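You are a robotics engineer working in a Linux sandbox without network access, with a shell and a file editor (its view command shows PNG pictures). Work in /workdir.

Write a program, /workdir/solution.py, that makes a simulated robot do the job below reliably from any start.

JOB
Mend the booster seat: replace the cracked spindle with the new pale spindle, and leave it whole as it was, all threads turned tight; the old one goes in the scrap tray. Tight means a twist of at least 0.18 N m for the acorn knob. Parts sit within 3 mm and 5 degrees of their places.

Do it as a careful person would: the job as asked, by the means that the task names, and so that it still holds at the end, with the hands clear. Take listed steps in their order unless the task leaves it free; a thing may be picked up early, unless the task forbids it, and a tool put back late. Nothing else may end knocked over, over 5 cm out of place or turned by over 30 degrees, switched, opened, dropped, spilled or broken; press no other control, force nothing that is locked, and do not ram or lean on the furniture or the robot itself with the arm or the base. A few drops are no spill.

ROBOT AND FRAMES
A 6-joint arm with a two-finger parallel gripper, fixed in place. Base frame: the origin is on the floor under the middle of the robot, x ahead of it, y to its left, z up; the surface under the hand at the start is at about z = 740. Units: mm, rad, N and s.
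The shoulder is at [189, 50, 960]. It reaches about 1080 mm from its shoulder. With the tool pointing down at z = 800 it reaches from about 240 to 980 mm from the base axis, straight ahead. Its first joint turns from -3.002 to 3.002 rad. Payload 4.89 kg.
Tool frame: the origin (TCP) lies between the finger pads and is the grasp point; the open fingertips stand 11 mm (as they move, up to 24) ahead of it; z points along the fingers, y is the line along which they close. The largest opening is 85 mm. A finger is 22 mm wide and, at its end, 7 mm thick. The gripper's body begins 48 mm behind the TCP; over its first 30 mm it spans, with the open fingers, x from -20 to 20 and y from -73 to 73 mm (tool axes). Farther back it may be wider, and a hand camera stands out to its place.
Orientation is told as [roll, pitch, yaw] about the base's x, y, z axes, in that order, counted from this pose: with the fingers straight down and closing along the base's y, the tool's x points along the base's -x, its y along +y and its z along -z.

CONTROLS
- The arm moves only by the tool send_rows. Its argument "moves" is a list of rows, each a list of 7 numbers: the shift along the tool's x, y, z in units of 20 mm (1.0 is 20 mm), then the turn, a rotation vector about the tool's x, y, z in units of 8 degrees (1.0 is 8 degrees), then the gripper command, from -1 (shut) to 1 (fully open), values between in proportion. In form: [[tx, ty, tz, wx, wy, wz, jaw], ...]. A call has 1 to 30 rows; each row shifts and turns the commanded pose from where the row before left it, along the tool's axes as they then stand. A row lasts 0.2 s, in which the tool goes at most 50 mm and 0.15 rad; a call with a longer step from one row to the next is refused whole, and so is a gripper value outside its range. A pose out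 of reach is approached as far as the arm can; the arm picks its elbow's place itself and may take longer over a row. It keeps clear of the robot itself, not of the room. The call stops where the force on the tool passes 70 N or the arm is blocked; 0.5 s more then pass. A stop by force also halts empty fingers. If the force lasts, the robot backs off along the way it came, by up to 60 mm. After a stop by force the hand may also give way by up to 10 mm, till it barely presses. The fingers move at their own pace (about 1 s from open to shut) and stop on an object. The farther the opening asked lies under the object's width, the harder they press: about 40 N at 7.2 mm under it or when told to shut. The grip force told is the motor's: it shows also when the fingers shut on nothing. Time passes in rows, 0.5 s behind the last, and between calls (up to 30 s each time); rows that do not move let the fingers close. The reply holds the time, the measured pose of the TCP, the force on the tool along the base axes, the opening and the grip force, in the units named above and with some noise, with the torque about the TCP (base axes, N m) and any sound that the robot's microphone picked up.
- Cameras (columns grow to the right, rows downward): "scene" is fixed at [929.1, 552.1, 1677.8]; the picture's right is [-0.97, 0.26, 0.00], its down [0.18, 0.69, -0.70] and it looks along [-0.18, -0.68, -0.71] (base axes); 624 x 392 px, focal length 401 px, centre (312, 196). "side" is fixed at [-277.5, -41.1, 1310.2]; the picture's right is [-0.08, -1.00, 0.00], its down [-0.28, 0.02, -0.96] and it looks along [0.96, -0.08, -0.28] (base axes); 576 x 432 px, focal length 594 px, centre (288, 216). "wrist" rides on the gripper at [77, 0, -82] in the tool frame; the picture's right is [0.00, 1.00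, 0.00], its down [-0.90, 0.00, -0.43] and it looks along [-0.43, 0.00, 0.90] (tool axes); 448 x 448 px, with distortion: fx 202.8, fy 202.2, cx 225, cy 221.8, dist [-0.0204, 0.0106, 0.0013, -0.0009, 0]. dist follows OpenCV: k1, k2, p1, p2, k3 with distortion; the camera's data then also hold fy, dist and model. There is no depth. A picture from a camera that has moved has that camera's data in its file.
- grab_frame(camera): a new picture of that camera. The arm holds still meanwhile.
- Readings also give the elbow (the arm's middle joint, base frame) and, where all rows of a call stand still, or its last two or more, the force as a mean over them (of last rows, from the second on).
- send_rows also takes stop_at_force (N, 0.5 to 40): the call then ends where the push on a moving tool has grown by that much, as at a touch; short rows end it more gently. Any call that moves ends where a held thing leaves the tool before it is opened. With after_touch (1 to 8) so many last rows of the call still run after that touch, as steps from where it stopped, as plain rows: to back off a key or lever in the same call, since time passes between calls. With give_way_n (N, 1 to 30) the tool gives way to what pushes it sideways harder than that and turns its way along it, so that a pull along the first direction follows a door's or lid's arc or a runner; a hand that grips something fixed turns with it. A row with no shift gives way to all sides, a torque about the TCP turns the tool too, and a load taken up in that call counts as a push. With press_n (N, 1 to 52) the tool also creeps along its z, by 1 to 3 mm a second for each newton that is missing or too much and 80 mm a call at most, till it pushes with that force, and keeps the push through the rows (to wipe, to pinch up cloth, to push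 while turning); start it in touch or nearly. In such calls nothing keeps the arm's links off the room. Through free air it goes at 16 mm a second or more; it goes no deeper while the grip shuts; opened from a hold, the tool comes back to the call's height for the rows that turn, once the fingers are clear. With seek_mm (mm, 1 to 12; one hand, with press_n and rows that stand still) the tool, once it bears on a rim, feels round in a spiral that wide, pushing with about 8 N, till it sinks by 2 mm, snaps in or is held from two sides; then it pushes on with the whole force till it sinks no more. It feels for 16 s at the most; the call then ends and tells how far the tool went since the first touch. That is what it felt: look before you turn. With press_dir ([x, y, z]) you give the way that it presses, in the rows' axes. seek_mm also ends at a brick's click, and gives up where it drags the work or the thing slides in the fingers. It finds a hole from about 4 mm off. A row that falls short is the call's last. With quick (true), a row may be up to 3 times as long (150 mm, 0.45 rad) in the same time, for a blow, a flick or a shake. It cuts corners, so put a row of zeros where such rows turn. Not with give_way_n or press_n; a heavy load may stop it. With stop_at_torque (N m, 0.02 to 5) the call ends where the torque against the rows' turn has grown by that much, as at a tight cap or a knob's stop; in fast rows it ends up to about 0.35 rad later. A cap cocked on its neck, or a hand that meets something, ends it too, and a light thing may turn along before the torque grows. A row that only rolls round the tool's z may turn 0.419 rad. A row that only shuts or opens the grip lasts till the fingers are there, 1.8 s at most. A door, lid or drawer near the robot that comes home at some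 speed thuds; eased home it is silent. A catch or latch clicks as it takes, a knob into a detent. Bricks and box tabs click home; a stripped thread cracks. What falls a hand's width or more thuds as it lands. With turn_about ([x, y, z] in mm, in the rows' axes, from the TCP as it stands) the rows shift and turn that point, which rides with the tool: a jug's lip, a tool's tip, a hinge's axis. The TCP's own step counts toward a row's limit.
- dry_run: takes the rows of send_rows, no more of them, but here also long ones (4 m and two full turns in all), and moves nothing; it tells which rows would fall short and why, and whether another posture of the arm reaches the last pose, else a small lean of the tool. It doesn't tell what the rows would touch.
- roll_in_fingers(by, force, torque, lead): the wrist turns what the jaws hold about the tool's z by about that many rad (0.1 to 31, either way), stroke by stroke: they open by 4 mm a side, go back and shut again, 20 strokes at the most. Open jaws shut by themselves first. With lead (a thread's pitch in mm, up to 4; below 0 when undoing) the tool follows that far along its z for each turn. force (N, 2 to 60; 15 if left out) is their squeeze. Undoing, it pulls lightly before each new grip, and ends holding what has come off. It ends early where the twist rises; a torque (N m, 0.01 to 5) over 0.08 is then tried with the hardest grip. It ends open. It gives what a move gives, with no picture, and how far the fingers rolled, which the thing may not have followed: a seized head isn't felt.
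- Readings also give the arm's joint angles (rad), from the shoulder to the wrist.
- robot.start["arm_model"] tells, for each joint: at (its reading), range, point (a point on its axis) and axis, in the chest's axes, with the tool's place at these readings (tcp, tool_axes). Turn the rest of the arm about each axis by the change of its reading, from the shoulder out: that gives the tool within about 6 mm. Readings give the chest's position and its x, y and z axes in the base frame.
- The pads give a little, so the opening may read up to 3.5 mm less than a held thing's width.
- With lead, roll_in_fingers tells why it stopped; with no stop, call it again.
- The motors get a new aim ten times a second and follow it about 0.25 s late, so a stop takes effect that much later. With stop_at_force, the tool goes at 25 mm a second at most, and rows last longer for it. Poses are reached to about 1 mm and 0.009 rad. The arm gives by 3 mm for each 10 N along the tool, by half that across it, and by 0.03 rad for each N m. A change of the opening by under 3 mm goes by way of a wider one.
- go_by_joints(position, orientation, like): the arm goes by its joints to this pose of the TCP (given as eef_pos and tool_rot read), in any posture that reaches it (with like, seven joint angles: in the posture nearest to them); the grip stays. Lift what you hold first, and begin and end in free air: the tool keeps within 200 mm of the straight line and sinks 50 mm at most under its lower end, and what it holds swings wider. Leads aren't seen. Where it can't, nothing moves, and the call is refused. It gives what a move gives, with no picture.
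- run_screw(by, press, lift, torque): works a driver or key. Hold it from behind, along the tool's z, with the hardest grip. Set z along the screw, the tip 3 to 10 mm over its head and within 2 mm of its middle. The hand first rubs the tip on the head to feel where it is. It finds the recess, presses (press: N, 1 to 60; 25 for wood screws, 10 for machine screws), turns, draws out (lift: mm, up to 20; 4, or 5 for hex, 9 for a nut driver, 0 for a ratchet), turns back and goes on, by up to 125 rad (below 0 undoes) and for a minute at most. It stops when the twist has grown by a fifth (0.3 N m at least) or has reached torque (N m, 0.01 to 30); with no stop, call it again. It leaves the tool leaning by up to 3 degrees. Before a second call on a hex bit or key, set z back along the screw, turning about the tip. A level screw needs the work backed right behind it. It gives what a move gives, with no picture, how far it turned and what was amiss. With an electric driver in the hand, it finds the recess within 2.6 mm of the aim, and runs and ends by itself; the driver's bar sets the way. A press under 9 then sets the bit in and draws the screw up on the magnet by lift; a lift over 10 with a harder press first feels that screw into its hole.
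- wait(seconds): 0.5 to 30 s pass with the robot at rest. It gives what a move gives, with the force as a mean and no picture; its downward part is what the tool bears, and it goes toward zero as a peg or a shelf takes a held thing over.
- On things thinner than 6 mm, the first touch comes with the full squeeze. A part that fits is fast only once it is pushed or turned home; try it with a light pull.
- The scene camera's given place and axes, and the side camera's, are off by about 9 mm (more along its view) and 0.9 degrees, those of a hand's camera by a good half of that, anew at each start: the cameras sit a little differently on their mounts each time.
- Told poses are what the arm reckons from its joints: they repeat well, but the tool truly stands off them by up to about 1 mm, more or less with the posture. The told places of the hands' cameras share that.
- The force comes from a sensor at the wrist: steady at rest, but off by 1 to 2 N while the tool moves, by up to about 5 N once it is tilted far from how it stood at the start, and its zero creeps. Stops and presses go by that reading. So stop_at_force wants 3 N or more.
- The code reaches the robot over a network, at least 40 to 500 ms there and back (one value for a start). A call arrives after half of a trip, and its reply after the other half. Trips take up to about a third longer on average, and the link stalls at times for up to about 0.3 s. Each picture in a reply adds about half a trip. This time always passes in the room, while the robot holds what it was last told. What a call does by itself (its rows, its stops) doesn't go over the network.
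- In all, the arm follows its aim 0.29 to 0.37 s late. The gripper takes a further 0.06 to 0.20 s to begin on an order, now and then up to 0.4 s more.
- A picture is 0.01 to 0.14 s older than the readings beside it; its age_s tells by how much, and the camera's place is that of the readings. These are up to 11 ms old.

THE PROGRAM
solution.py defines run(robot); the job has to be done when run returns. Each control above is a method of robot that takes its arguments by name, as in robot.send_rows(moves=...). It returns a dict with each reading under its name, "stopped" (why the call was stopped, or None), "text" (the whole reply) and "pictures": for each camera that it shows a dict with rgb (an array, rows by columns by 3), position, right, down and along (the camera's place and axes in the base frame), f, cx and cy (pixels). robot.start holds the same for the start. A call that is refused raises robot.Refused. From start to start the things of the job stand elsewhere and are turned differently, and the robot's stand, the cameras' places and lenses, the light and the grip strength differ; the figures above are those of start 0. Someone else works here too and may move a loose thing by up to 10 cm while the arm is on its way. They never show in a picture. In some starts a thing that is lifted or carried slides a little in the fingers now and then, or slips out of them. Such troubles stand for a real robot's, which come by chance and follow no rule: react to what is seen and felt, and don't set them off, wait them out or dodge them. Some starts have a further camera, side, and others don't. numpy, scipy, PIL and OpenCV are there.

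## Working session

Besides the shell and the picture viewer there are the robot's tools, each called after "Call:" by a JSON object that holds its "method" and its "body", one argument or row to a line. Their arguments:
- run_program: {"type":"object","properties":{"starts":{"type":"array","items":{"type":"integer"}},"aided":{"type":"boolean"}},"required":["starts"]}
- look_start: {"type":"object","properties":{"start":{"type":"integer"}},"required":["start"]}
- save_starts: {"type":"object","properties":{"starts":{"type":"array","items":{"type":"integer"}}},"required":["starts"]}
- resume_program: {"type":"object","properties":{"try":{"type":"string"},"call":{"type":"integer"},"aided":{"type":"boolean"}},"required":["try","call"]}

Start 0 reads:
time_s: 0.0
eef_pos: [367.2, -423.0, 1193.3]
tool_rot: [0.0, 0.0, 0.0]
force: [0.0, 0.0, 0.0]
ft_torque: [0.0, 0.0, 0.0]
width: 85.2
grip_force: 0.1
joint angles: [-1.203, 0.04, 0.0, 1.401, 1.44, 1.571, -1.203]
elbow: [73.0, -13.0, 1385.0]
chest position: [0.2, 0.1, 960.1]
chest axes: [[1.0, 0.0, 0.0], [0.0, 1.0, 0.0], [0.0, 0.0, 1.0]]
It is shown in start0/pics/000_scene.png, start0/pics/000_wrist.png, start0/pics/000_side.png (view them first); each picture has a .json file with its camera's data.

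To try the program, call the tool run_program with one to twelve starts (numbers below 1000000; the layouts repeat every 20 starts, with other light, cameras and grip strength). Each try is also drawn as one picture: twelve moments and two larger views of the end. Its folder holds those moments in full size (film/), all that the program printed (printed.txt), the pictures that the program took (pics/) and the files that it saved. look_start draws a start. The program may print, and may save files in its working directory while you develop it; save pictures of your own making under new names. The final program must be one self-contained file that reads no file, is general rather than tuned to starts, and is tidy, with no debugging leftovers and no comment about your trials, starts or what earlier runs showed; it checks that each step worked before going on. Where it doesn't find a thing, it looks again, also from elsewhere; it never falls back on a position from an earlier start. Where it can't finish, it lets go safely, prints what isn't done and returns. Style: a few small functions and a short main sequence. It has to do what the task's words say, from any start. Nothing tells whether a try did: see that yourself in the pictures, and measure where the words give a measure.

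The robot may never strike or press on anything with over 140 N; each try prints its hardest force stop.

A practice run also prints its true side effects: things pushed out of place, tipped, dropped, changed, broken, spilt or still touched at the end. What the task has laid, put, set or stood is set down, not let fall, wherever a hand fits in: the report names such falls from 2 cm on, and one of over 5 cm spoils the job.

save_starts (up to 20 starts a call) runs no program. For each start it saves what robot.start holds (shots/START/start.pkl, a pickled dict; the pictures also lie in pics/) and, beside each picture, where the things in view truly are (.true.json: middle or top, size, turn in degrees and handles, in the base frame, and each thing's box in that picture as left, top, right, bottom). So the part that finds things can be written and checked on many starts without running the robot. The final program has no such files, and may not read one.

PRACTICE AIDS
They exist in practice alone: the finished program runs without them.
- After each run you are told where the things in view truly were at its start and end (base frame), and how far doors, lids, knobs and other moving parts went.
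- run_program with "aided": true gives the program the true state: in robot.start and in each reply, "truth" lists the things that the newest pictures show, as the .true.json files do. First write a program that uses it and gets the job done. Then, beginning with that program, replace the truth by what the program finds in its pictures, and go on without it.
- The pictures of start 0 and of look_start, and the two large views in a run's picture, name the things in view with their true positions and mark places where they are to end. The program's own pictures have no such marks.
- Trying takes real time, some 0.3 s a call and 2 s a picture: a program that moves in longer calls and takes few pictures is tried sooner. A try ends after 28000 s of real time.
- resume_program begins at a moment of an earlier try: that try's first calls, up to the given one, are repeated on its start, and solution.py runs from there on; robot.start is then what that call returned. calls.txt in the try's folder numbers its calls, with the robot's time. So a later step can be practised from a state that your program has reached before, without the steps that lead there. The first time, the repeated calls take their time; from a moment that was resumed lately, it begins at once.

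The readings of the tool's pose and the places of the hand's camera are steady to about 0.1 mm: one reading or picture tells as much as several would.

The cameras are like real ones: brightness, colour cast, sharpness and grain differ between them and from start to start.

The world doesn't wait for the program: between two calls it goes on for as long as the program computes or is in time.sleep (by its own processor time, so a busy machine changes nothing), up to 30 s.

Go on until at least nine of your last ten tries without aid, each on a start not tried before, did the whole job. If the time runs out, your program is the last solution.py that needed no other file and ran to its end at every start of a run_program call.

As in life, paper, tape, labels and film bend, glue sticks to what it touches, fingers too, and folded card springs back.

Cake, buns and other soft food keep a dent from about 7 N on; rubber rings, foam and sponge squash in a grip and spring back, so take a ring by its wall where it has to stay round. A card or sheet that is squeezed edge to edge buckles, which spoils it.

```bash
cd /workdir; ls -laR . | head -60; cat start0/pics/*.json; nproc; free -g; python3 -c "import cv2,scipy,numpy,sys;print(sys.version,cv2.__version__,scipy.__version__,numpy.__version__)"
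```

```text
.:
total 16
drwxr-xr-x  4 agent agent 4096 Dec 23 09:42 .
drwxr-xr-x 22 root  root  4096 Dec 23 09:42 ..
drwxr-xr-x  2 agent agent 4096 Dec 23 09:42 pics
drwxr-xr-x  3 agent agent 4096 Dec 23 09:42 start0

./pics:
total 8
drwxr-xr-x 2 agent agent 4096 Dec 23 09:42 .
drwxr-xr-x 4 agent agent 4096 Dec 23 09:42 ..

./start0:
total 12
drwxr-xr-x 3 agent agent 4096 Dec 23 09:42 .
drwxr-xr-x 4 agent agent 4096 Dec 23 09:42 ..
drwxr-xr-x 2 agent agent 4096 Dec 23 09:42 pics

./start0/pics:
total 1152
drwxr-xr-x 2 agent agent   4096 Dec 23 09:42 .
drwxr-xr-x 3 agent agent   4096 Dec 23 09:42 ..
-rw-r--r-- 1 agent agent    194 Jan  1  1970 000_scene.json
-rw-r--r-- 1 agent agent 494083 Jan  1  1970 000_scene.png
-rw-r--r-- 1 agent agent    196 Jan  1  1970 000_side.json
-rw-r--r-- 1 agent agent 367759 Jan  1  1970 000_side.png
-rw-r--r-- 1 agent agent    272 Jan  1  1970 000_wrist.json
-rw-r--r-- 1 agent agent 293688 Jan  1  1970 000_wrist.png
{"position": [929.1, 552.1, 1677.8], "right": [-0.9663, 0.2575, 0.0], "down": [0.184, 0.6905, -0.6995], "along": [-0.1801, -0.676, -0.7146], "f": 400.6, "cx": 312.0, "cy": 196.0, "age_s": 0.079}{"position": [-277.5, -41.1, 1310.2], "right": [-0.0821, -0.9966, 0.0], "down": [-0.282, 0.0232, -0.9591], "along": [0.9559, -0.0788, -0.283], "f": 593.5, "cx": 288.0, "cy": 216.0, "age_s": 0.084}{"position": [290.4, -422.9, 1275.0], "right": [-0.0003, 1.0, 0.0001], "down": [0.9026, 0.0003, 0.4305], "along": [0.4305, 0.0003, -0.9026], "f": 202.8, "cx": 225.0, "cy": 221.8, "fy": 202.2, "dist": [-0.0204, 0.0106, 0.0013, -0.0009, 0], "model": "radial", "age_s": 0.09}2
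               total        used        free      shared  buff/cache   available
Mem:               3           0           3           0           0           3
Swap:              0           0           0
3.13.15 (main, Aug  5 2026, 12:25:43) [GCC 15.3.0] 4.12.0 1.16.1 2.3.5
```

View /workdir/start0/pics/000_scene.png

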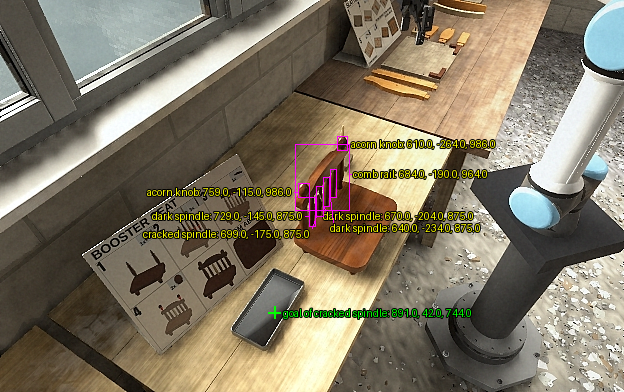

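View /workdir/start0/pics/000_wrist.png

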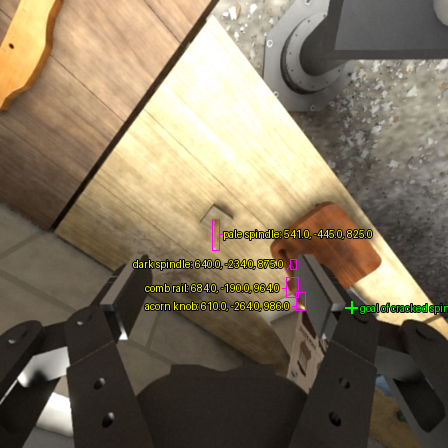

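View /workdir/start0/pics/000_side.png

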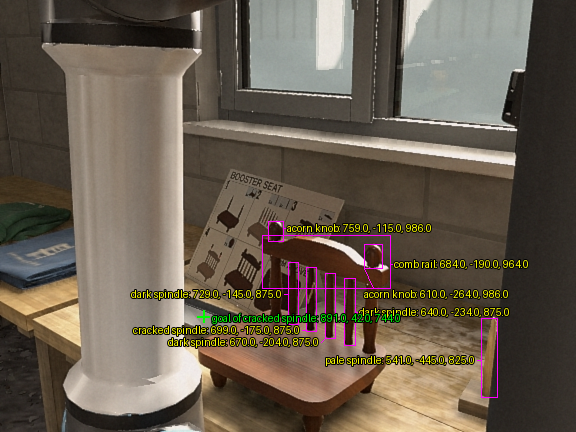

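Call:
{"method": "save_starts", "body": {
  "starts": [0,1,2,3,4,5,6,7,8,9,10,11,12,13,14,15,16,17,18,19]
}}

```text
shots/0: start.pkl, pics/000_scene.true.json, pics/000_wrist.true.json, pics/000_side.true.json
shots/1: start.pkl, pics/000_scene.true.json, pics/000_wrist.true.json, pics/000_side.true.json
shots/2: start.pkl, pics/000_scene.true.json, pics/000_wrist.true.json, pics/000_side.true.json
shots/3: start.pkl, pics/000_scene.true.json, pics/000_wrist.true.json, pics/000_side.true.json
shots/4: start.pkl, pics/000_scene.true.json, pics/000_wrist.true.json, pics/000_side.true.json
shots/5: start.pkl, pics/000_scene.true.json, pics/000_wrist.true.json, pics/000_side.true.json
shots/6: start.pkl, pics/000_scene.true.json, pics/000_wrist.true.json, pics/000_side.true.json
shots/7: start.pkl, pics/000_scene.true.json, pics/000_wrist.true.json, pics/000_side.true.json
shots/8: start.pkl, pics/000_scene.true.json, pics/000_wrist.true.json, pics/000_side.true.json
shots/9: start.pkl, pics/000_scene.true.json, pics/000_wrist.true.json, pics/000_side.true.json
shots/10: start.pkl, pics/000_scene.true.json, pics/000_wrist.true.json, pics/000_side.true.json
shots/11: start.pkl, pics/000_scene.true.json, pics/000_wrist.true.json, pics/000_side.true.json
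shots/12: start.pkl, pics/000_scene.true.json, pics/000_wrist.true.json, pics/000_side.true.json
shots/13: start.pkl, pics/000_scene.true.json, pics/000_wrist.true.json, pics/000_side.true.json
shots/14: start.pkl, pics/000_scene.true.json, pics/000_wrist.true.json, pics/000_side.true.json
shots/15: start.pkl, pics/000_scene.true.json, pics/000_wrist.true.json, pics/000_side.true.json
shots/16: start.pkl, pics/000_scene.true.json, pics/000_wrist.true.json, pics/000_side.true.json
shots/17: start.pkl, pics/000_scene.true.json, pics/000_wrist.true.json, pics/000_side.true.json
shots/18: start.pkl, pics/000_scene.true.json, pics/000_wrist.true.json, pics/000_side.true.json
shots/19: start.pkl, pics/000_scene.true.json, pics/000_wrist.true.json, pics/000_side.true.json
```

```bash
cd /workdir; ls -R shots | head -40; cat shots/0/pics/*.true.json
```

```text
shots:
0
1
10
11
12
13
14
15
16
17
18
19
2
3
4
5
6
7
8
9

shots/0:
pics
start.pkl

shots/0/pics:
000_scene.json
000_scene.png
000_scene.true.json
000_side.json
000_side.png
000_side.true.json
000_wrist.json
000_wrist.png
000_wrist.true.json

shots/1:
pics
start.pkl
{"time_s": 0.0, "things": [{"name": "dark spindle", "centre": [729.0, -145.0, 875.0], "size": [18.0, 18.0, 151.0], "yaw": -135.0, "tilt": 0, "foot_top_z": [800.0, 951.0], "box": [309, 197, 315, 226]}, {"name": "pale spindle", "centre": [541.0, -445.0, 825.0], "size": [18.0, 18.0, 151.0], "yaw": -127.0, "tilt": 0, "foot_top_z": [750.0, 901.0]}, {"name": "dark spindle", "centre": [670.0, -204.0, 875.0], "size": [18.0, 18.0, 151.0], "yaw": -135.0, "tilt": 0, "foot_top_z": [800.0, 951.0], "box": [323, 177, 329, 206]}, {"name": "dark spindle", "centre": [640.0, -234.0, 875.0], "size": [18.0, 18.0, 151.0], "yaw": -135.0, "tilt": 0, "foot_top_z": [800.0, 951.0], "box":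 [330, 169, 336, 197]}, {"name": "comb rail", "centre": [684.0, -190.0, 964.0], "size": [260.0, 22.0, 50.0], "yaw": -135.0, "tilt": 0, "foot_top_z": [939.0, 989.0], "box": [295, 144, 349, 210]}, {"name": "acorn knob", "centre": [759.0, -115.0, 986.0], "size": [28.0, 28.0, 35.0], "yaw": -135.0, "tilt": 0, "foot_top_z": [969.0, 1004.0], "box": [298, 183, 309, 197]}, {"name": "acorn knob", "centre": [610.0, -264.0, 986.0], "size": [28.0, 28.0, 35.0], "yaw": -135.0, "tilt": 0, "foot_top_z": [969.0, 1004.0], "box": [337, 136, 347, 150]}, {"name": "cracked spindle", "centre": [699.0, -175.0, 875.0], "size": [18.0, 18.0, 151.0], "yaw": -135.0, "tilt": 0, "foot_top_z": [800.0, 951.0], "box": [316, 186, 323, 216]}, {"name": "scrap", "top": [891.0, 42.0, 744.0], "size": [194.0, 94.0], "yaw": -133.0}]}{"time_s": 0.0, "things": [{"name": "dark spindle", "centre": [729.0, -145.0, 875.0], "size": [18.0, 18.0, 151.0], "yaw": -135.0, "tilt": 0, "foot_top_z": [800.0, 951.0], "box": [288, 262, 298, 324]}, {"name": "pale spindle", "centre": [541.0, -445.0, 825.0], "size": [18.0, 18.0, 151.0], "yaw": -127.0, "tilt": 0, "foot_top_z": [750.0, 901.0], "box": [481, 318, 497, 397]}, {"name": "dark spindle", "centre": [670.0, -204.0, 875.0], "size": [18.0, 18.0, 151.0], "yaw": -135.0, "tilt": 0, "foot_top_z": [800.0, 951.0], "box": [325, 273, 335, 338]}, {"name": "dark spindle", "centre": [640.0, -234.0, 875.0], "size": [18.0, 18.0, 151.0], "yaw": -135.0, "tilt": 0, "foot_top_z": [800.0, 951.0], "box": [344, 278, 355, 345]}, {"name": "comb rail", "centre": [684.0, -190.0, 964.0], "size": [260.0, 22.0, 50.0], "yaw": -135.0, "tilt": 0, "foot_top_z": [939.0, 989.0], "box": [262, 235, 390, 288]}, {"name": "acorn knob", "centre": [759.0, -115.0, 986.0], "size": [28.0, 28.0, 35.0], "yaw": -135.0, "tilt":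 0, "foot_top_z": [969.0, 1004.0], "box": [268, 221, 283, 241]}, {"name": "acorn knob", "centre": [610.0, -264.0, 986.0], "size": [28.0, 28.0, 35.0], "yaw": -135.0, "tilt": 0, "foot_top_z": [969.0, 1004.0], "box": [364, 244, 382, 268]}, {"name": "cracked spindle", "centre": [699.0, -175.0, 875.0], "size": [18.0, 18.0, 151.0], "yaw": -135.0, "tilt": 0, "foot_top_z": [800.0, 951.0], "box": [306, 267, 316, 331]}, {"name": "scrap", "top": [891.0, 42.0, 744.0], "size": [194.0, 94.0], "yaw": -133.0}]}{"time_s": 0.0, "things": [{"name": "dark spindle", "centre": [729.0, -145.0, 875.0], "size": [18.0, 18.0, 151.0], "yaw": -135.0, "tilt": 0, "foot_top_z": [800.0, 951.0]}, {"name": "pale spindle", "centre": [541.0, -445.0, 825.0], "size": [18.0, 18.0, 151.0], "yaw": -127.0, "tilt": 0, "foot_top_z": [750.0, 901.0], "box": [212, 219, 219, 250]}, {"name": "dark spindle", "centre": [670.0, -204.0, 875.0], "size": [18.0, 18.0, 151.0], "yaw": -135.0, "tilt": 0, "foot_top_z": [800.0, 951.0]}, {"name": "dark spindle", "centre": [640.0, -234.0, 875.0], "size": [18.0, 18.0, 151.0], "yaw": -135.0, "tilt": 0, "foot_top_z": [800.0, 951.0], "box": [290, 259, 296, 269]}, {"name": "comb rail", "centre": [684.0, -190.0, 964.0], "size": [260.0, 22.0, 50.0], "yaw": -135.0, "tilt": 0, "foot_top_z": [939.0, 989.0], "box": [286, 277, 298, 297]}, {"name": "acorn knob", "centre": [759.0, -115.0, 986.0], "size": [28.0, 28.0, 35.0], "yaw": -135.0, "tilt": 0, "foot_top_z": [969.0, 1004.0]}, {"name": "acorn knob", "centre": [610.0, -264.0, 986.0], "size": [28.0, 28.0, 35.0], "yaw": -135.0, "tilt": 0, "foot_top_z": [969.0, 1004.0], "box": [296, 292, 305, 310]}, {"name": "cracked spindle", "centre": [699.0, -175.0, 875.0], "size": [18.0, 18.0, 151.0], "yaw": -135.0, "tilt": 0, "foot_top_z": [800.0, 951.0]}, {"name":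 "scrap", "top": [891.0, 42.0, 744.0], "size": [194.0, 94.0], "yaw": -133.0}]}
```

```bash
cd /workdir; cat > /tmp/a.py <<'E'
import pickle,json,numpy as np,cv2
s=pickle.load(open('shots/0/start.pkl','rb'))
for k,v in s.items():
    if k!='pictures': print(k,':',v)
print({c:{k:(v if k!='rgb' else v.shape) for k,v in p.items()} for c,p in s['pictures'].items()})
for i in range(20):
    s=pickle.load(open(f'shots/{i}/start.pkl','rb'))
    t=json.load(open(f'shots/{i}/pics/000_scene.true.json'))['things']
    print(i,s['eef_pos'],s['tool_rot'],s['chest_position'] if 'chest_position' in s else '', [ (c,p['rgb'].shape[:2],p['f']) for c,p in s['pictures'].items()])
    for x in t: print('    ',x['name'],x.get('centre',x.get('top')),x['size'],x['yaw'],x.get('foot_top_z'))
E
python3 /tmp/a.py
```

```text
stopped : None
text : time_s: 0.0
eef_pos: [367.2, -423.0, 1193.3]
tool_rot: [0.0, 0.0, 0.0]
force: [0.0, 0.0, 0.0]
ft_torque: [0.0, 0.0, 0.0]
width: 85.2
grip_force: 0.1
joint angles: [-1.203, 0.04, 0.0, 1.401, 1.44, 1.571, -1.203]
elbow: [73.0, -13.0, 1385.0]
chest position: [0.2, 0.1, 960.1]
chest axes: [[1.0, 0.0, 0.0], [0.0, 1.0, 0.0], [0.0, 0.0, 1.0]]
time_s : 0.0
eef_pos : [367.2, -423.0, 1193.3]
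tool_rot : [0.0, 0.0, 0.0]
force : [0.0, 0.0, 0.0]
ft_torque : [0.0, 0.0, 0.0]
width : 85.2
grip_force : 0.1
joint angles : [-1.203, 0.04, 0.0, 1.401, 1.44, 1.571, -1.203]
elbow : [73.0, -13.0, 1385.0]
chest position : [0.2, 0.1, 960.1]
chest axes : [[1.0, 0.0, 0.0], [0.0, 1.0, 0.0], [0.0, 0.0, 1.0]]
arm_model : {'at': [-1.20183, 0.03979, 0.0, 1.40115, 1.44007, 1.5708, -1.20201], 'range': [[-2.96706, 2.96706], [-1.65806, 1.95477], [0.0, 0.0], [0.03491, 2.86234], [-1.15192, 4.76475], [-2.96706, 2.96706], [-3.05433, 3.05433]], 'point': [[60.0, 0.0, 0.0], [188.7, 49.8, 0.0], [188.7, 49.8, 0.0], [72.6, -13.2, 424.7], [212.8, -375.8, 475.4], [331.3, -330.0, 475.4], [367.3, -423.2, 375.3]], 'axis': [[0.0, 0.0, 1.0], [0.9327, 0.3607, 0.0], [0.0, 0.0, 0.0], [0.9327, 0.3607, 0.0], [-0.9327, -0.3607, 0.0], [-0.3607, 0.9327, 0.0009], [-0.0004, 0.0008, -1.0]], 'slides': [False, False, False, False, False, False, False], 'tcp': [367.3, -423.0, 233.3], 'tool_axes': [[-1.0, -0.0003, 0.0004], [-0.0003, 1.0, 0.0008], [-0.0004, 0.0008, -1.0]]}
{'scene': {'position': array([ 929.1,  552.1, 1677.8]), 'right': array([-0.9663,  0.2575,  0.    ]), 'down': array([ 0.184 ,  0.6905, -0.6995]), 'along': array([-0.1801, -0.676 , -0.7146]), 'f': 400.6, 'cx': 312.0, 'cy': 196.0, 'age_s': 0.079, 'rgb': (392, 624, 3)}, 'wrist': {'position': array([ 290.4, -422.9, 1275. ]), 'right': array([-3.e-04,  1.e+00,  1.e-04]), 'down': array([9.026e-01, 3.000e-04, 4.305e-01]), 'along': array([ 4.305e-01,  3.000e-04, -9.026e-01]), 'f': 202.8, 'cx': 225.0, 'cy': 221.8, 'fy': 202.2, 'dist': array([-0.0204,  0.0106,  0.0013, -0.0009,  0.    ]), 'model': 'radial', 'age_s': 0.09, 'rgb': (448, 448, 3)}, 'side': {'position': array([-277.5,  -41.1, 1310.2]), 'right': array([-0.0821, -0.9966,  0.    ]), 'down': array([-0.282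 ,  0.0232, -0.9591]), 'along': array([ 0.9559, -0.0788, -0.283 ]), 'f': 593.5, 'cx': 288.0, 'cy': 216.0, 'age_s': 0.084, 'rgb': (432, 576, 3)}}
0 [367.2, -423.0, 1193.3] [0.0, 0.0, 0.0]  [('scene', (392, 624), 400.6), ('wrist', (448, 448), 202.8), ('side', (432, 576), 593.5)]
     dark spindle [729.0, -145.0, 875.0] [18.0, 18.0, 151.0] -135.0 [800.0, 951.0]
     pale spindle [541.0, -445.0, 825.0] [18.0, 18.0, 151.0] -127.0 [750.0, 901.0]
     dark spindle [670.0, -204.0, 875.0] [18.0, 18.0, 151.0] -135.0 [800.0, 951.0]
     dark spindle [640.0, -234.0, 875.0] [18.0, 18.0, 151.0] -135.0 [800.0, 951.0]
     comb rail [684.0, -190.0, 964.0] [260.0, 22.0, 50.0] -135.0 [939.0, 989.0]
     acorn knob [759.0, -115.0, 986.0] [28.0, 28.0, 35.0] -135.0 [969.0, 1004.0]
     acorn knob [610.0, -264.0, 986.0] [28.0, 28.0, 35.0] -135.0 [969.0, 1004.0]
     cracked spindle [699.0, -175.0, 875.0] [18.0, 18.0, 151.0] -135.0 [800.0, 951.0]
     scrap [891.0, 42.0, 744.0] [194.0, 94.0] -133.0 None
1 [452.3, -205.3, 1248.0] [0.0, 0.0, 0.0]  [('scene', (392, 624), 538.5), ('wrist', (448, 448), 202.8), ('side', (432, 576), 485.0)]
     dark spindle [694.0, -180.0, 875.0] [18.0, 18.0, 151.0] -135.0 [800.0, 951.0]
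     pale spindle [396.0, -358.0, 825.0] [18.0, 18.0, 151.0] -102.0 [750.0, 901.0]
     dark spindle [634.0, -240.0, 875.0] [18.0, 18.0, 151.0] -135.0 [800.0, 951.0]
     dark spindle [605.0, -269.0, 875.0] [18.0, 18.0, 151.0] -135.0 [800.0, 951.0]
     comb rail [649.0, -225.0, 964.0] [260.0, 22.0, 50.0] -135.0 [939.0, 989.0]
     acorn knob [723.0, -151.0, 986.0] [28.0, 28.0, 35.0] -135.0 [969.0, 1004.0]
     acorn knob [575.0, -299.0, 986.0] [28.0, 28.0, 35.0] -135.0 [969.0, 1004.0]
     cracked spindle [664.0, -210.0, 875.0] [18.0, 18.0, 151.0] -135.0 [800.0, 951.0]
     scrap [856.0, 7.0, 744.0] [194.0, 94.0] -133.0 None
2 [455.8, -132.1, 1232.9] [0.0, 0.0, 0.0]  [('scene', (392, 624), 538.5), ('wrist', (448, 448), 202.8), ('side', (432, 576), 593.5)]
     dark spindle [800.0, -216.0, 875.0] [18.0, 18.0, 151.0] -135.0 [800.0, 951.0]
     pale spindle [591.0, -393.0, 825.0] [18.0, 18.0, 151.0] -123.0 [750.0, 901.0]
     dark spindle [740.0, -275.0, 875.0] [18.0, 18.0, 151.0] -135.0 [800.0, 951.0]
     dark spindle [711.0, -305.0, 875.0] [18.0, 18.0, 151.0] -135.0 [800.0, 951.0]
     comb rail [755.0, -260.0, 964.0] [260.0, 22.0, 50.0] -135.0 [939.0, 989.0]
     acorn knob [829.0, -186.0, 986.0] [28.0, 28.0, 35.0] -135.0 [969.0, 1004.0]
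     acorn knob [681.0, -334.0, 986.0] [28.0, 28.0, 35.0] -135.0 [969.0, 1004.0]
     cracked spindle [770.0, -245.0, 875.0] [18.0, 18.0, 151.0] -135.0 [800.0, 951.0]
     scrap [962.0, -28.0, 744.0] [194.0, 94.0] -133.0 None
3 [469.0, -74.0, 1219.9] [0.0, 0.0, 0.0]  [('scene', (392, 624), 519.0), ('wrist', (448, 448), 202.8), ('side', (432, 576), 463.9)]
     dark spindle [694.0, -251.0, 875.0] [18.0, 18.0, 151.0] -135.0 [800.0, 951.0]
     pale spindle [451.0, -464.0, 825.0] [18.0, 18.0, 151.0] -120.0 [750.0, 901.0]
     dark spindle [634.0, -310.0, 875.0] [18.0, 18.0, 151.0] -135.0 [800.0, 951.0]
     dark spindle [605.0, -340.0, 875.0] [18.0, 18.0, 151.0] -135.0 [800.0, 951.0]
     comb rail [649.0, -296.0, 964.0] [260.0, 22.0, 50.0] -135.0 [939.0, 989.0]
     acorn knob [723.0, -221.0, 986.0] [28.0, 28.0, 35.0] -135.0 [969.0, 1004.0]
     acorn knob [575.0, -370.0, 986.0] [28.0, 28.0, 35.0] -135.0 [969.0, 1004.0]
     cracked spindle [664.0, -281.0, 875.0] [18.0, 18.0, 151.0] -135.0 [800.0, 951.0]
     scrap [856.0, -64.0, 744.0] [194.0, 94.0] -133.0 None
4 [425.2, 210.9, 1237.6] [0.0, -0.002, 0.0]  [('scene', (392, 624), 491.1), ('wrist', (448, 448), 202.8), ('side', (432, 576), 559.7)]
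     dark spindle [729.0, -145.0, 875.0] [18.0, 18.0, 151.0] -135.0 [800.0, 951.0]
     pale spindle [503.0, -442.0, 825.0] [18.0, 18.0, 151.0] -137.0 [750.0, 901.0]
     dark spindle [670.0, -204.0, 875.0] [18.0, 18.0, 151.0] -135.0 [800.0, 951.0]
     dark spindle [640.0, -234.0, 875.0] [18.0, 18.0, 151.0] -135.0 [800.0, 951.0]
     comb rail [684.0, -190.0, 964.0] [260.0, 22.0, 50.0] -135.0 [939.0, 989.0]
     acorn knob [759.0, -115.0, 986.0] [28.0, 28.0, 35.0] -135.0 [969.0, 1004.0]
     acorn knob [610.0, -264.0, 986.0] [28.0, 28.0, 35.0] -135.0 [969.0, 1004.0]
     cracked spindle [699.0, -175.0, 875.0] [18.0, 18.0, 151.0] -135.0 [800.0, 951.0]
     scrap [891.0, 42.0, 744.0] [194.0, 94.0] -133.0 None
5 [471.3, -50.1, 1251.7] [0.0, 0.0, 0.0]  [('scene', (392, 624), 417.5), ('wrist', (448, 448), 202.8), ('side', (432, 576), 593.5)]
     dark spindle [800.0, -216.0, 875.0] [18.0, 18.0, 151.0] -135.0 [800.0, 951.0]
     pale spindle [583.0, -485.0, 825.0] [18.0, 18.0, 151.0] -127.0 [750.0, 901.0]
     dark spindle [740.0, -275.0, 875.0] [18.0, 18.0, 151.0] -135.0 [800.0, 951.0]
     dark spindle [711.0, -305.0, 875.0] [18.0, 18.0, 151.0] -135.0 [800.0, 951.0]
     comb rail [755.0, -260.0, 964.0] [260.0, 22.0, 50.0] -135.0 [939.0, 989.0]
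     acorn knob [829.0, -186.0, 986.0] [28.0, 28.0, 35.0] -135.0 [969.0, 1004.0]
     acorn knob [681.0, -334.0, 986.0] [28.0, 28.0, 35.0] -135.0 [969.0, 1004.0]
     cracked spindle [770.0, -245.0, 875.0] [18.0, 18.0, 151.0] -135.0 [800.0, 951.0]
     scrap [962.0, -28.0, 744.0] [194.0, 94.0] -133.0 None
6 [540.4, 148.3, 1188.2] [0.0, 0.0, 0.0]  [('scene', (392, 624), 538.5), ('wrist', (448, 448), 202.8), ('side', (432, 576), 533.2)]
     dark spindle [623.0, -180.0, 875.0] [18.0, 18.0, 151.0] -135.0 [800.0, 951.0]
     pale spindle [457.0, -397.0, 825.0] [18.0, 18.0, 151.0] -162.0 [750.0, 901.0]
     dark spindle [564.0, -240.0, 875.0] [18.0, 18.0, 151.0] -135.0 [800.0, 951.0]
     dark spindle [534.0, -269.0, 875.0] [18.0, 18.0, 151.0] -135.0 [800.0, 951.0]
     comb rail [578.0, -225.0, 964.0] [260.0, 22.0, 50.0] -135.0 [939.0, 989.0]
     acorn knob [653.0, -150.0, 986.0] [28.0, 28.0, 35.0] -135.0 [969.0, 1004.0]
     acorn knob [504.0, -299.0, 986.0] [28.0, 28.0, 35.0] -135.0 [969.0, 1004.0]
     cracked spindle [593.0, -210.0, 875.0] [18.0, 18.0, 151.0] -135.0 [800.0, 951.0]
     scrap [785.0, 7.0, 744.0] [194.0, 94.0] -133.0 None
7 [501.7, -249.6, 1156.1] [0.002, 0.002, 0.0]  [('scene', (392, 624), 406.4), ('wrist', (448, 448), 202.8), ('side', (432, 576), 593.5)]
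     dark spindle [729.0, -286.0, 875.0] [18.0, 18.0, 151.0] -135.0 [800.0, 951.0]
     pale spindle [660.0, -505.0, 825.0] [18.0, 18.0, 151.0] -155.0 [750.0, 901.0]
     dark spindle [670.0, -346.0, 875.0] [18.0, 18.0, 151.0] -135.0 [800.0, 951.0]
     dark spindle [640.0, -375.0, 875.0] [18.0, 18.0, 151.0] -135.0 [800.0, 951.0]
     comb rail [685.0, -331.0, 964.0] [260.0, 22.0, 50.0] -135.0 [939.0, 989.0]
     acorn knob [759.0, -257.0, 986.0] [28.0, 28.0, 35.0] -135.0 [969.0, 1004.0]
     acorn knob [610.0, -405.0, 986.0] [28.0, 28.0, 35.0] -135.0 [969.0, 1004.0]
     cracked spindle [699.0, -316.0, 875.0] [18.0, 18.0, 151.0] -135.0 [800.0, 951.0]
     scrap [891.0, -99.0, 744.0] [194.0, 94.0] -133.0 None
     booster seat [629.0, -275.0, 860.0] [282.0, 218.0, 241.0] -135.0 [740.0, 981.0]
8 [503.0, -247.5, 1159.9] [0.0, 0.0, 0.0]  [('scene', (392, 624), 415.6), ('wrist', (448, 448), 202.8), ('side', (432, 576), 593.5)]
     dark spindle [658.0, -216.0, 875.0] [18.0, 18.0, 151.0] -135.0 [800.0, 951.0]
     pale spindle [462.0, -399.0, 825.0] [18.0, 18.0, 151.0] -149.0 [750.0, 901.0]
     dark spindle [599.0, -275.0, 875.0] [18.0, 18.0, 151.0] -135.0 [800.0, 951.0]
     dark spindle [569.0, -305.0, 875.0] [18.0, 18.0, 151.0] -135.0 [800.0, 951.0]
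     comb rail [614.0, -260.0, 964.0] [260.0, 22.0, 50.0] -135.0 [939.0, 989.0]
     acorn knob [688.0, -186.0, 986.0] [28.0, 28.0, 35.0] -135.0 [969.0, 1004.0]
     acorn knob [540.0, -334.0, 986.0] [28.0, 28.0, 35.0] -135.0 [969.0, 1004.0]
     cracked spindle [629.0, -245.0, 875.0] [18.0, 18.0, 151.0] -135.0 [800.0, 951.0]
     scrap [820.0, -28.0, 744.0] [194.0, 94.0] -133.0 None
     booster seat [558.0, -204.0, 860.0] [282.0, 218.0, 241.0] -135.0 [740.0, 981.0]
     spindle stand [462.0, -399.0, 752.0] [70.0, 70.0, 24.0] -149.0 [740.0, 764.0]
9 [483.8, -283.4, 1229.9] [0.0, 0.0, 0.0]  [('scene', (392, 624), 451.1), ('wrist', (448, 448), 202.8), ('side', (432, 576), 593.5)]
     dark spindle [764.0, -180.0, 875.0] [18.0, 18.0, 151.0] -135.0 [800.0, 951.0]
     pale spindle [590.0, -486.0, 825.0] [18.0, 18.0, 151.0] -168.0 [750.0, 901.0]
     dark spindle [705.0, -240.0, 875.0] [18.0, 18.0, 151.0] -135.0 [800.0, 951.0]
     dark spindle [675.0, -269.0, 875.0] [18.0, 18.0, 151.0] -135.0 [800.0, 951.0]
     comb rail [720.0, -225.0, 964.0] [260.0, 22.0, 50.0] -135.0 [939.0, 989.0]
     acorn knob [794.0, -150.0, 986.0] [28.0, 28.0, 35.0] -135.0 [969.0, 1004.0]
     acorn knob [646.0, -299.0, 986.0] [28.0, 28.0, 35.0] -135.0 [969.0, 1004.0]
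     cracked spindle [735.0, -210.0, 875.0] [18.0, 18.0, 151.0] -135.0 [800.0, 951.0]
     scrap [926.0, 7.0, 744.0] [194.0, 94.0] -133.0 None
10 [469.7, -306.0, 1242.9] [-0.002, -0.002, 0.0]  [('scene', (392, 624), 432.0), ('wrist', (448, 448), 202.8), ('side', (432, 576), 593.5)]
     dark spindle [835.0, -251.0, 875.0] [18.0, 18.0, 151.0] -135.0 [800.0, 951.0]
     pale spindle [623.0, -442.0, 825.0] [18.0, 18.0, 151.0] -164.0 [750.0, 901.0]
     dark spindle [776.0, -310.0, 875.0] [18.0, 18.0, 151.0] -135.0 [800.0, 951.0]
     dark spindle [746.0, -340.0, 875.0] [18.0, 18.0, 151.0] -135.0 [800.0, 951.0]
     comb rail [791.0, -295.0, 964.0] [260.0, 22.0, 50.0] -135.0 [939.0, 989.0]
     acorn knob [865.0, -221.0, 986.0] [28.0, 28.0, 35.0] -135.0 [969.0, 1004.0]
     acorn knob [716.0, -370.0, 986.0] [28.0, 28.0, 35.0] -135.0 [969.0, 1004.0]
     cracked spindle [805.0, -281.0, 875.0] [18.0, 18.0, 151.0] -135.0 [800.0, 951.0]
     scrap [997.0, -63.0, 744.0] [194.0, 94.0] -133.0 None
11 [443.4, 108.2, 1156.6] [-0.002, -0.002, -0.004]  [('scene', (392, 624), 396.4), ('wrist', (448, 448), 202.8), ('side', (432, 576), 593.5)]
     dark spindle [764.0, -322.0, 875.0] [18.0, 18.0, 151.0] -135.0 [800.0, 951.0]
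     pale spindle [527.0, -502.0, 825.0] [18.0, 18.0, 151.0] -163.0 [750.0, 901.0]
     dark spindle [705.0, -381.0, 875.0] [18.0, 18.0, 151.0] -135.0 [800.0, 951.0]
     dark spindle [675.0, -411.0, 875.0] [18.0, 18.0, 151.0] -135.0 [800.0, 951.0]
     comb rail [720.0, -366.0, 964.0] [260.0, 22.0, 50.0] -135.0 [939.0, 989.0]
     acorn knob [794.0, -292.0, 986.0] [28.0, 28.0, 35.0] -135.0 [969.0, 1004.0]
     acorn knob [646.0, -440.0, 986.0] [28.0, 28.0, 35.0] -135.0 [969.0, 1004.0]
     cracked spindle [735.0, -351.0, 875.0] [18.0, 18.0, 151.0] -135.0 [800.0, 951.0]
     scrap [926.0, -134.0, 744.0] [194.0, 94.0] -133.0 None
12 [306.6, -468.8, 1189.1] [0.002, 0.002, 0.0]  [('scene', (392, 624), 394.2), ('wrist', (448, 448), 202.8), ('side', (432, 576), 593.5)]
     dark spindle [870.0, -215.0, 875.0] [18.0, 18.0, 151.0] -135.0 [800.0, 951.0]
     pale spindle [629.0, -387.0, 825.0] [18.0, 18.0, 151.0] -105.0 [750.0, 901.0]
     dark spindle [811.0, -275.0, 875.0] [18.0, 18.0, 151.0] -135.0 [800.0, 951.0]
     dark spindle [781.0, -305.0, 875.0] [18.0, 18.0, 151.0] -135.0 [800.0, 951.0]
     comb rail [826.0, -260.0, 964.0] [260.0, 22.0, 50.0] -135.0 [939.0, 989.0]
     acorn knob [900.0, -186.0, 986.0] [28.0, 28.0, 35.0] -135.0 [969.0, 1004.0]
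     acorn knob [752.0, -334.0, 986.0] [28.0, 28.0, 35.0] -135.0 [969.0, 1004.0]
     cracked spindle [841.0, -245.0, 875.0] [18.0, 18.0, 151.0] -135.0 [800.0, 951.0]
     scrap [1032.0, -28.0, 744.0] [194.0, 94.0] -133.0 None
13 [266.6, -392.2, 1241.0] [0.0, 0.0, 0.0]  [('scene', (392, 624), 412.8), ('wrist', (448, 448), 202.8), ('side', (432, 576), 593.5)]
     dark spindle [764.0, -251.0, 875.0] [18.0, 18.0, 151.0] -135.0 [800.0, 951.0]
     pale spindle [516.0, -427.0, 825.0] [18.0, 18.0, 151.0] -153.0 [750.0, 901.0]
     dark spindle [705.0, -310.0, 875.0] [18.0, 18.0, 151.0] -135.0 [800.0, 951.0]
     dark spindle [675.0, -340.0, 875.0] [18.0, 18.0, 151.0] -135.0 [800.0, 951.0]
     comb rail [720.0, -295.0, 964.0] [260.0, 22.0, 50.0] -135.0 [939.0, 989.0]
     acorn knob [794.0, -221.0, 986.0] [28.0, 28.0, 35.0] -135.0 [969.0, 1004.0]
     acorn knob [646.0, -370.0, 986.0] [28.0, 28.0, 35.0] -135.0 [969.0, 1004.0]
     cracked spindle [735.0, -281.0, 875.0] [18.0, 18.0, 151.0] -135.0 [800.0, 951.0]
     scrap [926.0, -63.0, 744.0] [194.0, 94.0] -133.0 None
14 [533.8, -171.4, 1167.0] [0.0, -0.002, 0.0]  [('scene', (392, 624), 455.7), ('wrist', (448, 448), 202.8), ('side', (432, 576), 593.5)]
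     dark spindle [800.0, -216.0, 875.0] [18.0, 18.0, 151.0] -135.0 [800.0, 951.0]
     pale spindle [666.0, -479.0, 825.0] [18.0, 18.0, 151.0] -132.0 [750.0, 901.0]
     dark spindle [740.0, -275.0, 875.0] [18.0, 18.0, 151.0] -135.0 [800.0, 951.0]
     dark spindle [711.0, -305.0, 875.0] [18.0, 18.0, 151.0] -135.0 [800.0, 951.0]
     comb rail [755.0, -260.0, 964.0] [260.0, 22.0, 50.0] -135.0 [939.0, 989.0]
     acorn knob [829.0, -186.0, 986.0] [28.0, 28.0, 35.0] -135.0 [969.0, 1004.0]
     acorn knob [681.0, -334.0, 986.0] [28.0, 28.0, 35.0] -135.0 [969.0, 1004.0]
     cracked spindle [770.0, -245.0, 875.0] [18.0, 18.0, 151.0] -135.0 [800.0, 951.0]
     scrap [962.0, -28.0, 744.0] [194.0, 94.0] -133.0 None
     booster seat [699.0, -204.0, 860.0] [282.0, 218.0, 241.0] -135.0 [740.0, 981.0]
15 [419.7, -220.5, 1245.6] [0.0, 0.0, 0.0]  [('scene', (392, 624), 389.8), ('wrist', (448, 448), 202.8), ('side', (432, 576), 593.5)]
     dark spindle [800.0, -286.0, 875.0] [18.0, 18.0, 151.0] -135.0 [800.0, 951.0]
     pale spindle [478.0, -399.0, 825.0] [18.0, 18.0, 151.0] -152.0 [750.0, 901.0]
     dark spindle [740.0, -346.0, 875.0] [18.0, 18.0, 151.0] -135.0 [800.0, 951.0]
     dark spindle [711.0, -375.0, 875.0] [18.0, 18.0, 151.0] -135.0 [800.0, 951.0]
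     comb rail [755.0, -331.0, 964.0] [260.0, 22.0, 50.0] -135.0 [939.0, 989.0]
     acorn knob [829.0, -257.0, 986.0] [28.0, 28.0, 35.0] -135.0 [969.0, 1004.0]
     acorn knob [681.0, -405.0, 986.0] [28.0, 28.0, 35.0] -135.0 [969.0, 1004.0]
     cracked spindle [770.0, -316.0, 875.0] [18.0, 18.0, 151.0] -135.0 [800.0, 951.0]
     scrap [962.0, -99.0, 744.0] [194.0, 94.0] -133.0 None
16 [403.6, -388.5, 1174.2] [0.002, -0.002, -0.002]  [('scene', (392, 624), 538.5), ('wrist', (448, 448), 202.8), ('side', (432, 576), 593.5)]
     dark spindle [800.0, -216.0, 875.0] [18.0, 18.0, 151.0] -135.0 [800.0, 951.0]
     pale spindle [604.0, -440.0, 825.0] [18.0, 18.0, 151.0] -153.0 [750.0, 901.0]
     dark spindle [740.0, -275.0, 875.0] [18.0, 18.0, 151.0] -135.0 [800.0, 951.0]
     dark spindle [711.0, -305.0, 875.0] [18.0, 18.0, 151.0] -135.0 [800.0, 951.0]
     comb rail [755.0, -260.0, 964.0] [260.0, 22.0, 50.0] -135.0 [939.0, 989.0]
     acorn knob [829.0, -186.0, 986.0] [28.0, 28.0, 35.0] -135.0 [969.0, 1004.0]
     acorn knob [681.0, -334.0, 986.0] [28.0, 28.0, 35.0] -135.0 [969.0, 1004.0]
     cracked spindle [770.0, -245.0, 875.0] [18.0, 18.0, 151.0] -135.0 [800.0, 951.0]
     scrap [962.0, -28.0, 744.0] [194.0, 94.0] -133.0 None
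17 [481.7, -269.3, 1212.1] [0.0, 0.0, 0.0]  [('scene', (392, 624), 388.8), ('wrist', (448, 448), 202.8), ('side', (432, 576), 593.5)]
     dark spindle [623.0, -251.0, 875.0] [18.0, 18.0, 151.0] -135.0 [800.0, 951.0]
     pale spindle [430.0, -546.0, 825.0] [18.0, 18.0, 151.0] -106.0 [750.0, 901.0]
     dark spindle [564.0, -310.0, 875.0] [18.0, 18.0, 151.0] -135.0 [800.0, 951.0]
     dark spindle [534.0, -340.0, 875.0] [18.0, 18.0, 151.0] -135.0 [800.0, 951.0]
     comb rail [578.0, -296.0, 964.0] [260.0, 22.0, 50.0] -135.0 [939.0, 989.0]
     acorn knob [653.0, -221.0, 986.0] [28.0, 28.0, 35.0] -135.0 [969.0, 1004.0]
     acorn knob [504.0, -370.0, 986.0] [28.0, 28.0, 35.0] -135.0 [969.0, 1004.0]
     cracked spindle [593.0, -281.0, 875.0] [18.0, 18.0, 151.0] -135.0 [800.0, 951.0]
     scrap [785.0, -64.0, 744.0] [194.0, 94.0] -133.0 None
     booster seat [523.0, -240.0, 860.0] [282.0, 218.0, 241.0] -135.0 [740.0, 981.0]
18 [516.8, -217.3, 1177.5] [0.0, 0.0, 0.0]  [('scene', (392, 624), 418.6), ('wrist', (448, 448), 202.8), ('side', (432, 576), 593.5)]
     dark spindle [800.0, -145.0, 875.0] [18.0, 18.0, 151.0] -135.0 [800.0, 951.0]
     pale spindle [458.0, -270.0, 825.0] [18.0, 18.0, 151.0] -139.0 [750.0, 901.0]
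     dark spindle [740.0, -204.0, 875.0] [18.0, 18.0, 151.0] -135.0 [800.0, 951.0]
     dark spindle [711.0, -234.0, 875.0] [18.0, 18.0, 151.0] -135.0 [800.0, 951.0]
     comb rail [755.0, -190.0, 964.0] [260.0, 22.0, 50.0] -135.0 [939.0, 989.0]
     acorn knob [829.0, -115.0, 986.0] [28.0, 28.0, 35.0] -135.0 [969.0, 1004.0]
     acorn knob [681.0, -264.0, 986.0] [28.0, 28.0, 35.0] -135.0 [969.0, 1004.0]
     cracked spindle [770.0, -175.0, 875.0] [18.0, 18.0, 151.0] -135.0 [800.0, 951.0]
     scrap [962.0, 42.0, 744.0] [194.0, 94.0] -133.0 None
     booster seat [699.0, -134.0, 860.0] [282.0, 218.0, 241.0] -135.0 [740.0, 981.0]
     spindle stand [458.0, -270.0, 752.0] [70.0, 70.0, 24.0] -139.0 [740.0, 764.0]
19 [318.0, -385.6, 1186.6] [-0.002, 0.0, 0.0]  [('scene', (392, 624), 538.5), ('wrist', (448, 448), 202.8), ('side', (432, 576), 593.5)]
     dark spindle [729.0, -286.0, 875.0] [18.0, 18.0, 151.0] -135.0 [800.0, 951.0]
     pale spindle [480.0, -453.0, 825.0] [18.0, 18.0, 151.0] -104.0 [750.0, 901.0]
     dark spindle [670.0, -346.0, 875.0] [18.0, 18.0, 151.0] -135.0 [800.0, 951.0]
     dark spindle [640.0, -375.0, 875.0] [18.0, 18.0, 151.0] -135.0 [800.0, 951.0]
     comb rail [685.0, -331.0, 964.0] [260.0, 22.0, 50.0] -135.0 [939.0, 989.0]
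     acorn knob [759.0, -257.0, 986.0] [28.0, 28.0, 35.0] -135.0 [969.0, 1004.0]
     acorn knob [610.0, -405.0, 986.0] [28.0, 28.0, 35.0] -135.0 [969.0, 1004.0]
     cracked spindle [699.0, -316.0, 875.0] [18.0, 18.0, 151.0] -135.0 [800.0, 951.0]
     scrap [891.0, -99.0, 744.0] [194.0, 94.0] -133.0 None
```

```bash
cd /workdir; mkdir -p v; cat > /tmp/a.py <<'E'
import pickle,json,numpy as np,cv2
for cam in ['scene','side','wrist']:
    ims=[]
    for i in range(20):
        s=pickle.load(open(f'shots/{i}/start.pkl','rb'))
        im=s['pictures'][cam]['rgb'][:,:,::-1].copy()
        im=cv2.resize(im,None,fx=.62,fy=.62,interpolation=cv2.INTER_AREA) if cam!='wrist' else cv2.resize(im,None,fx=.8,fy=.8,interpolation=cv2.INTER_AREA)
        cv2.putText(im,str(i),(5,20),0,.7,(0,255,255),2)
        ims.append(im)
    cv2.imwrite(f'v/all_{cam}.png',np.vstack([np.hstack(ims[r*5:r*5+5]) for r in range(4)]))
s=pickle.load(open(f'shots/0/start.pkl','rb'))
im=s['pictures']['side']['rgb'][:,:,::-1]
cv2.imwrite('v/z.png',cv2.resize(im[160:432,170:520],None,fx=4,fy=4,interpolation=cv2.INTER_CUBIC))
im=s['pictures']['scene']['rgb'][:,:,::-1]
cv2.imwrite('v/z2.png',cv2.resize(im[110:370,70:420],None,fx=4,fy=4,interpolation=cv2.INTER_CUBIC))
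E
python3 /tmp/a.py
```

```text
(no output)
```

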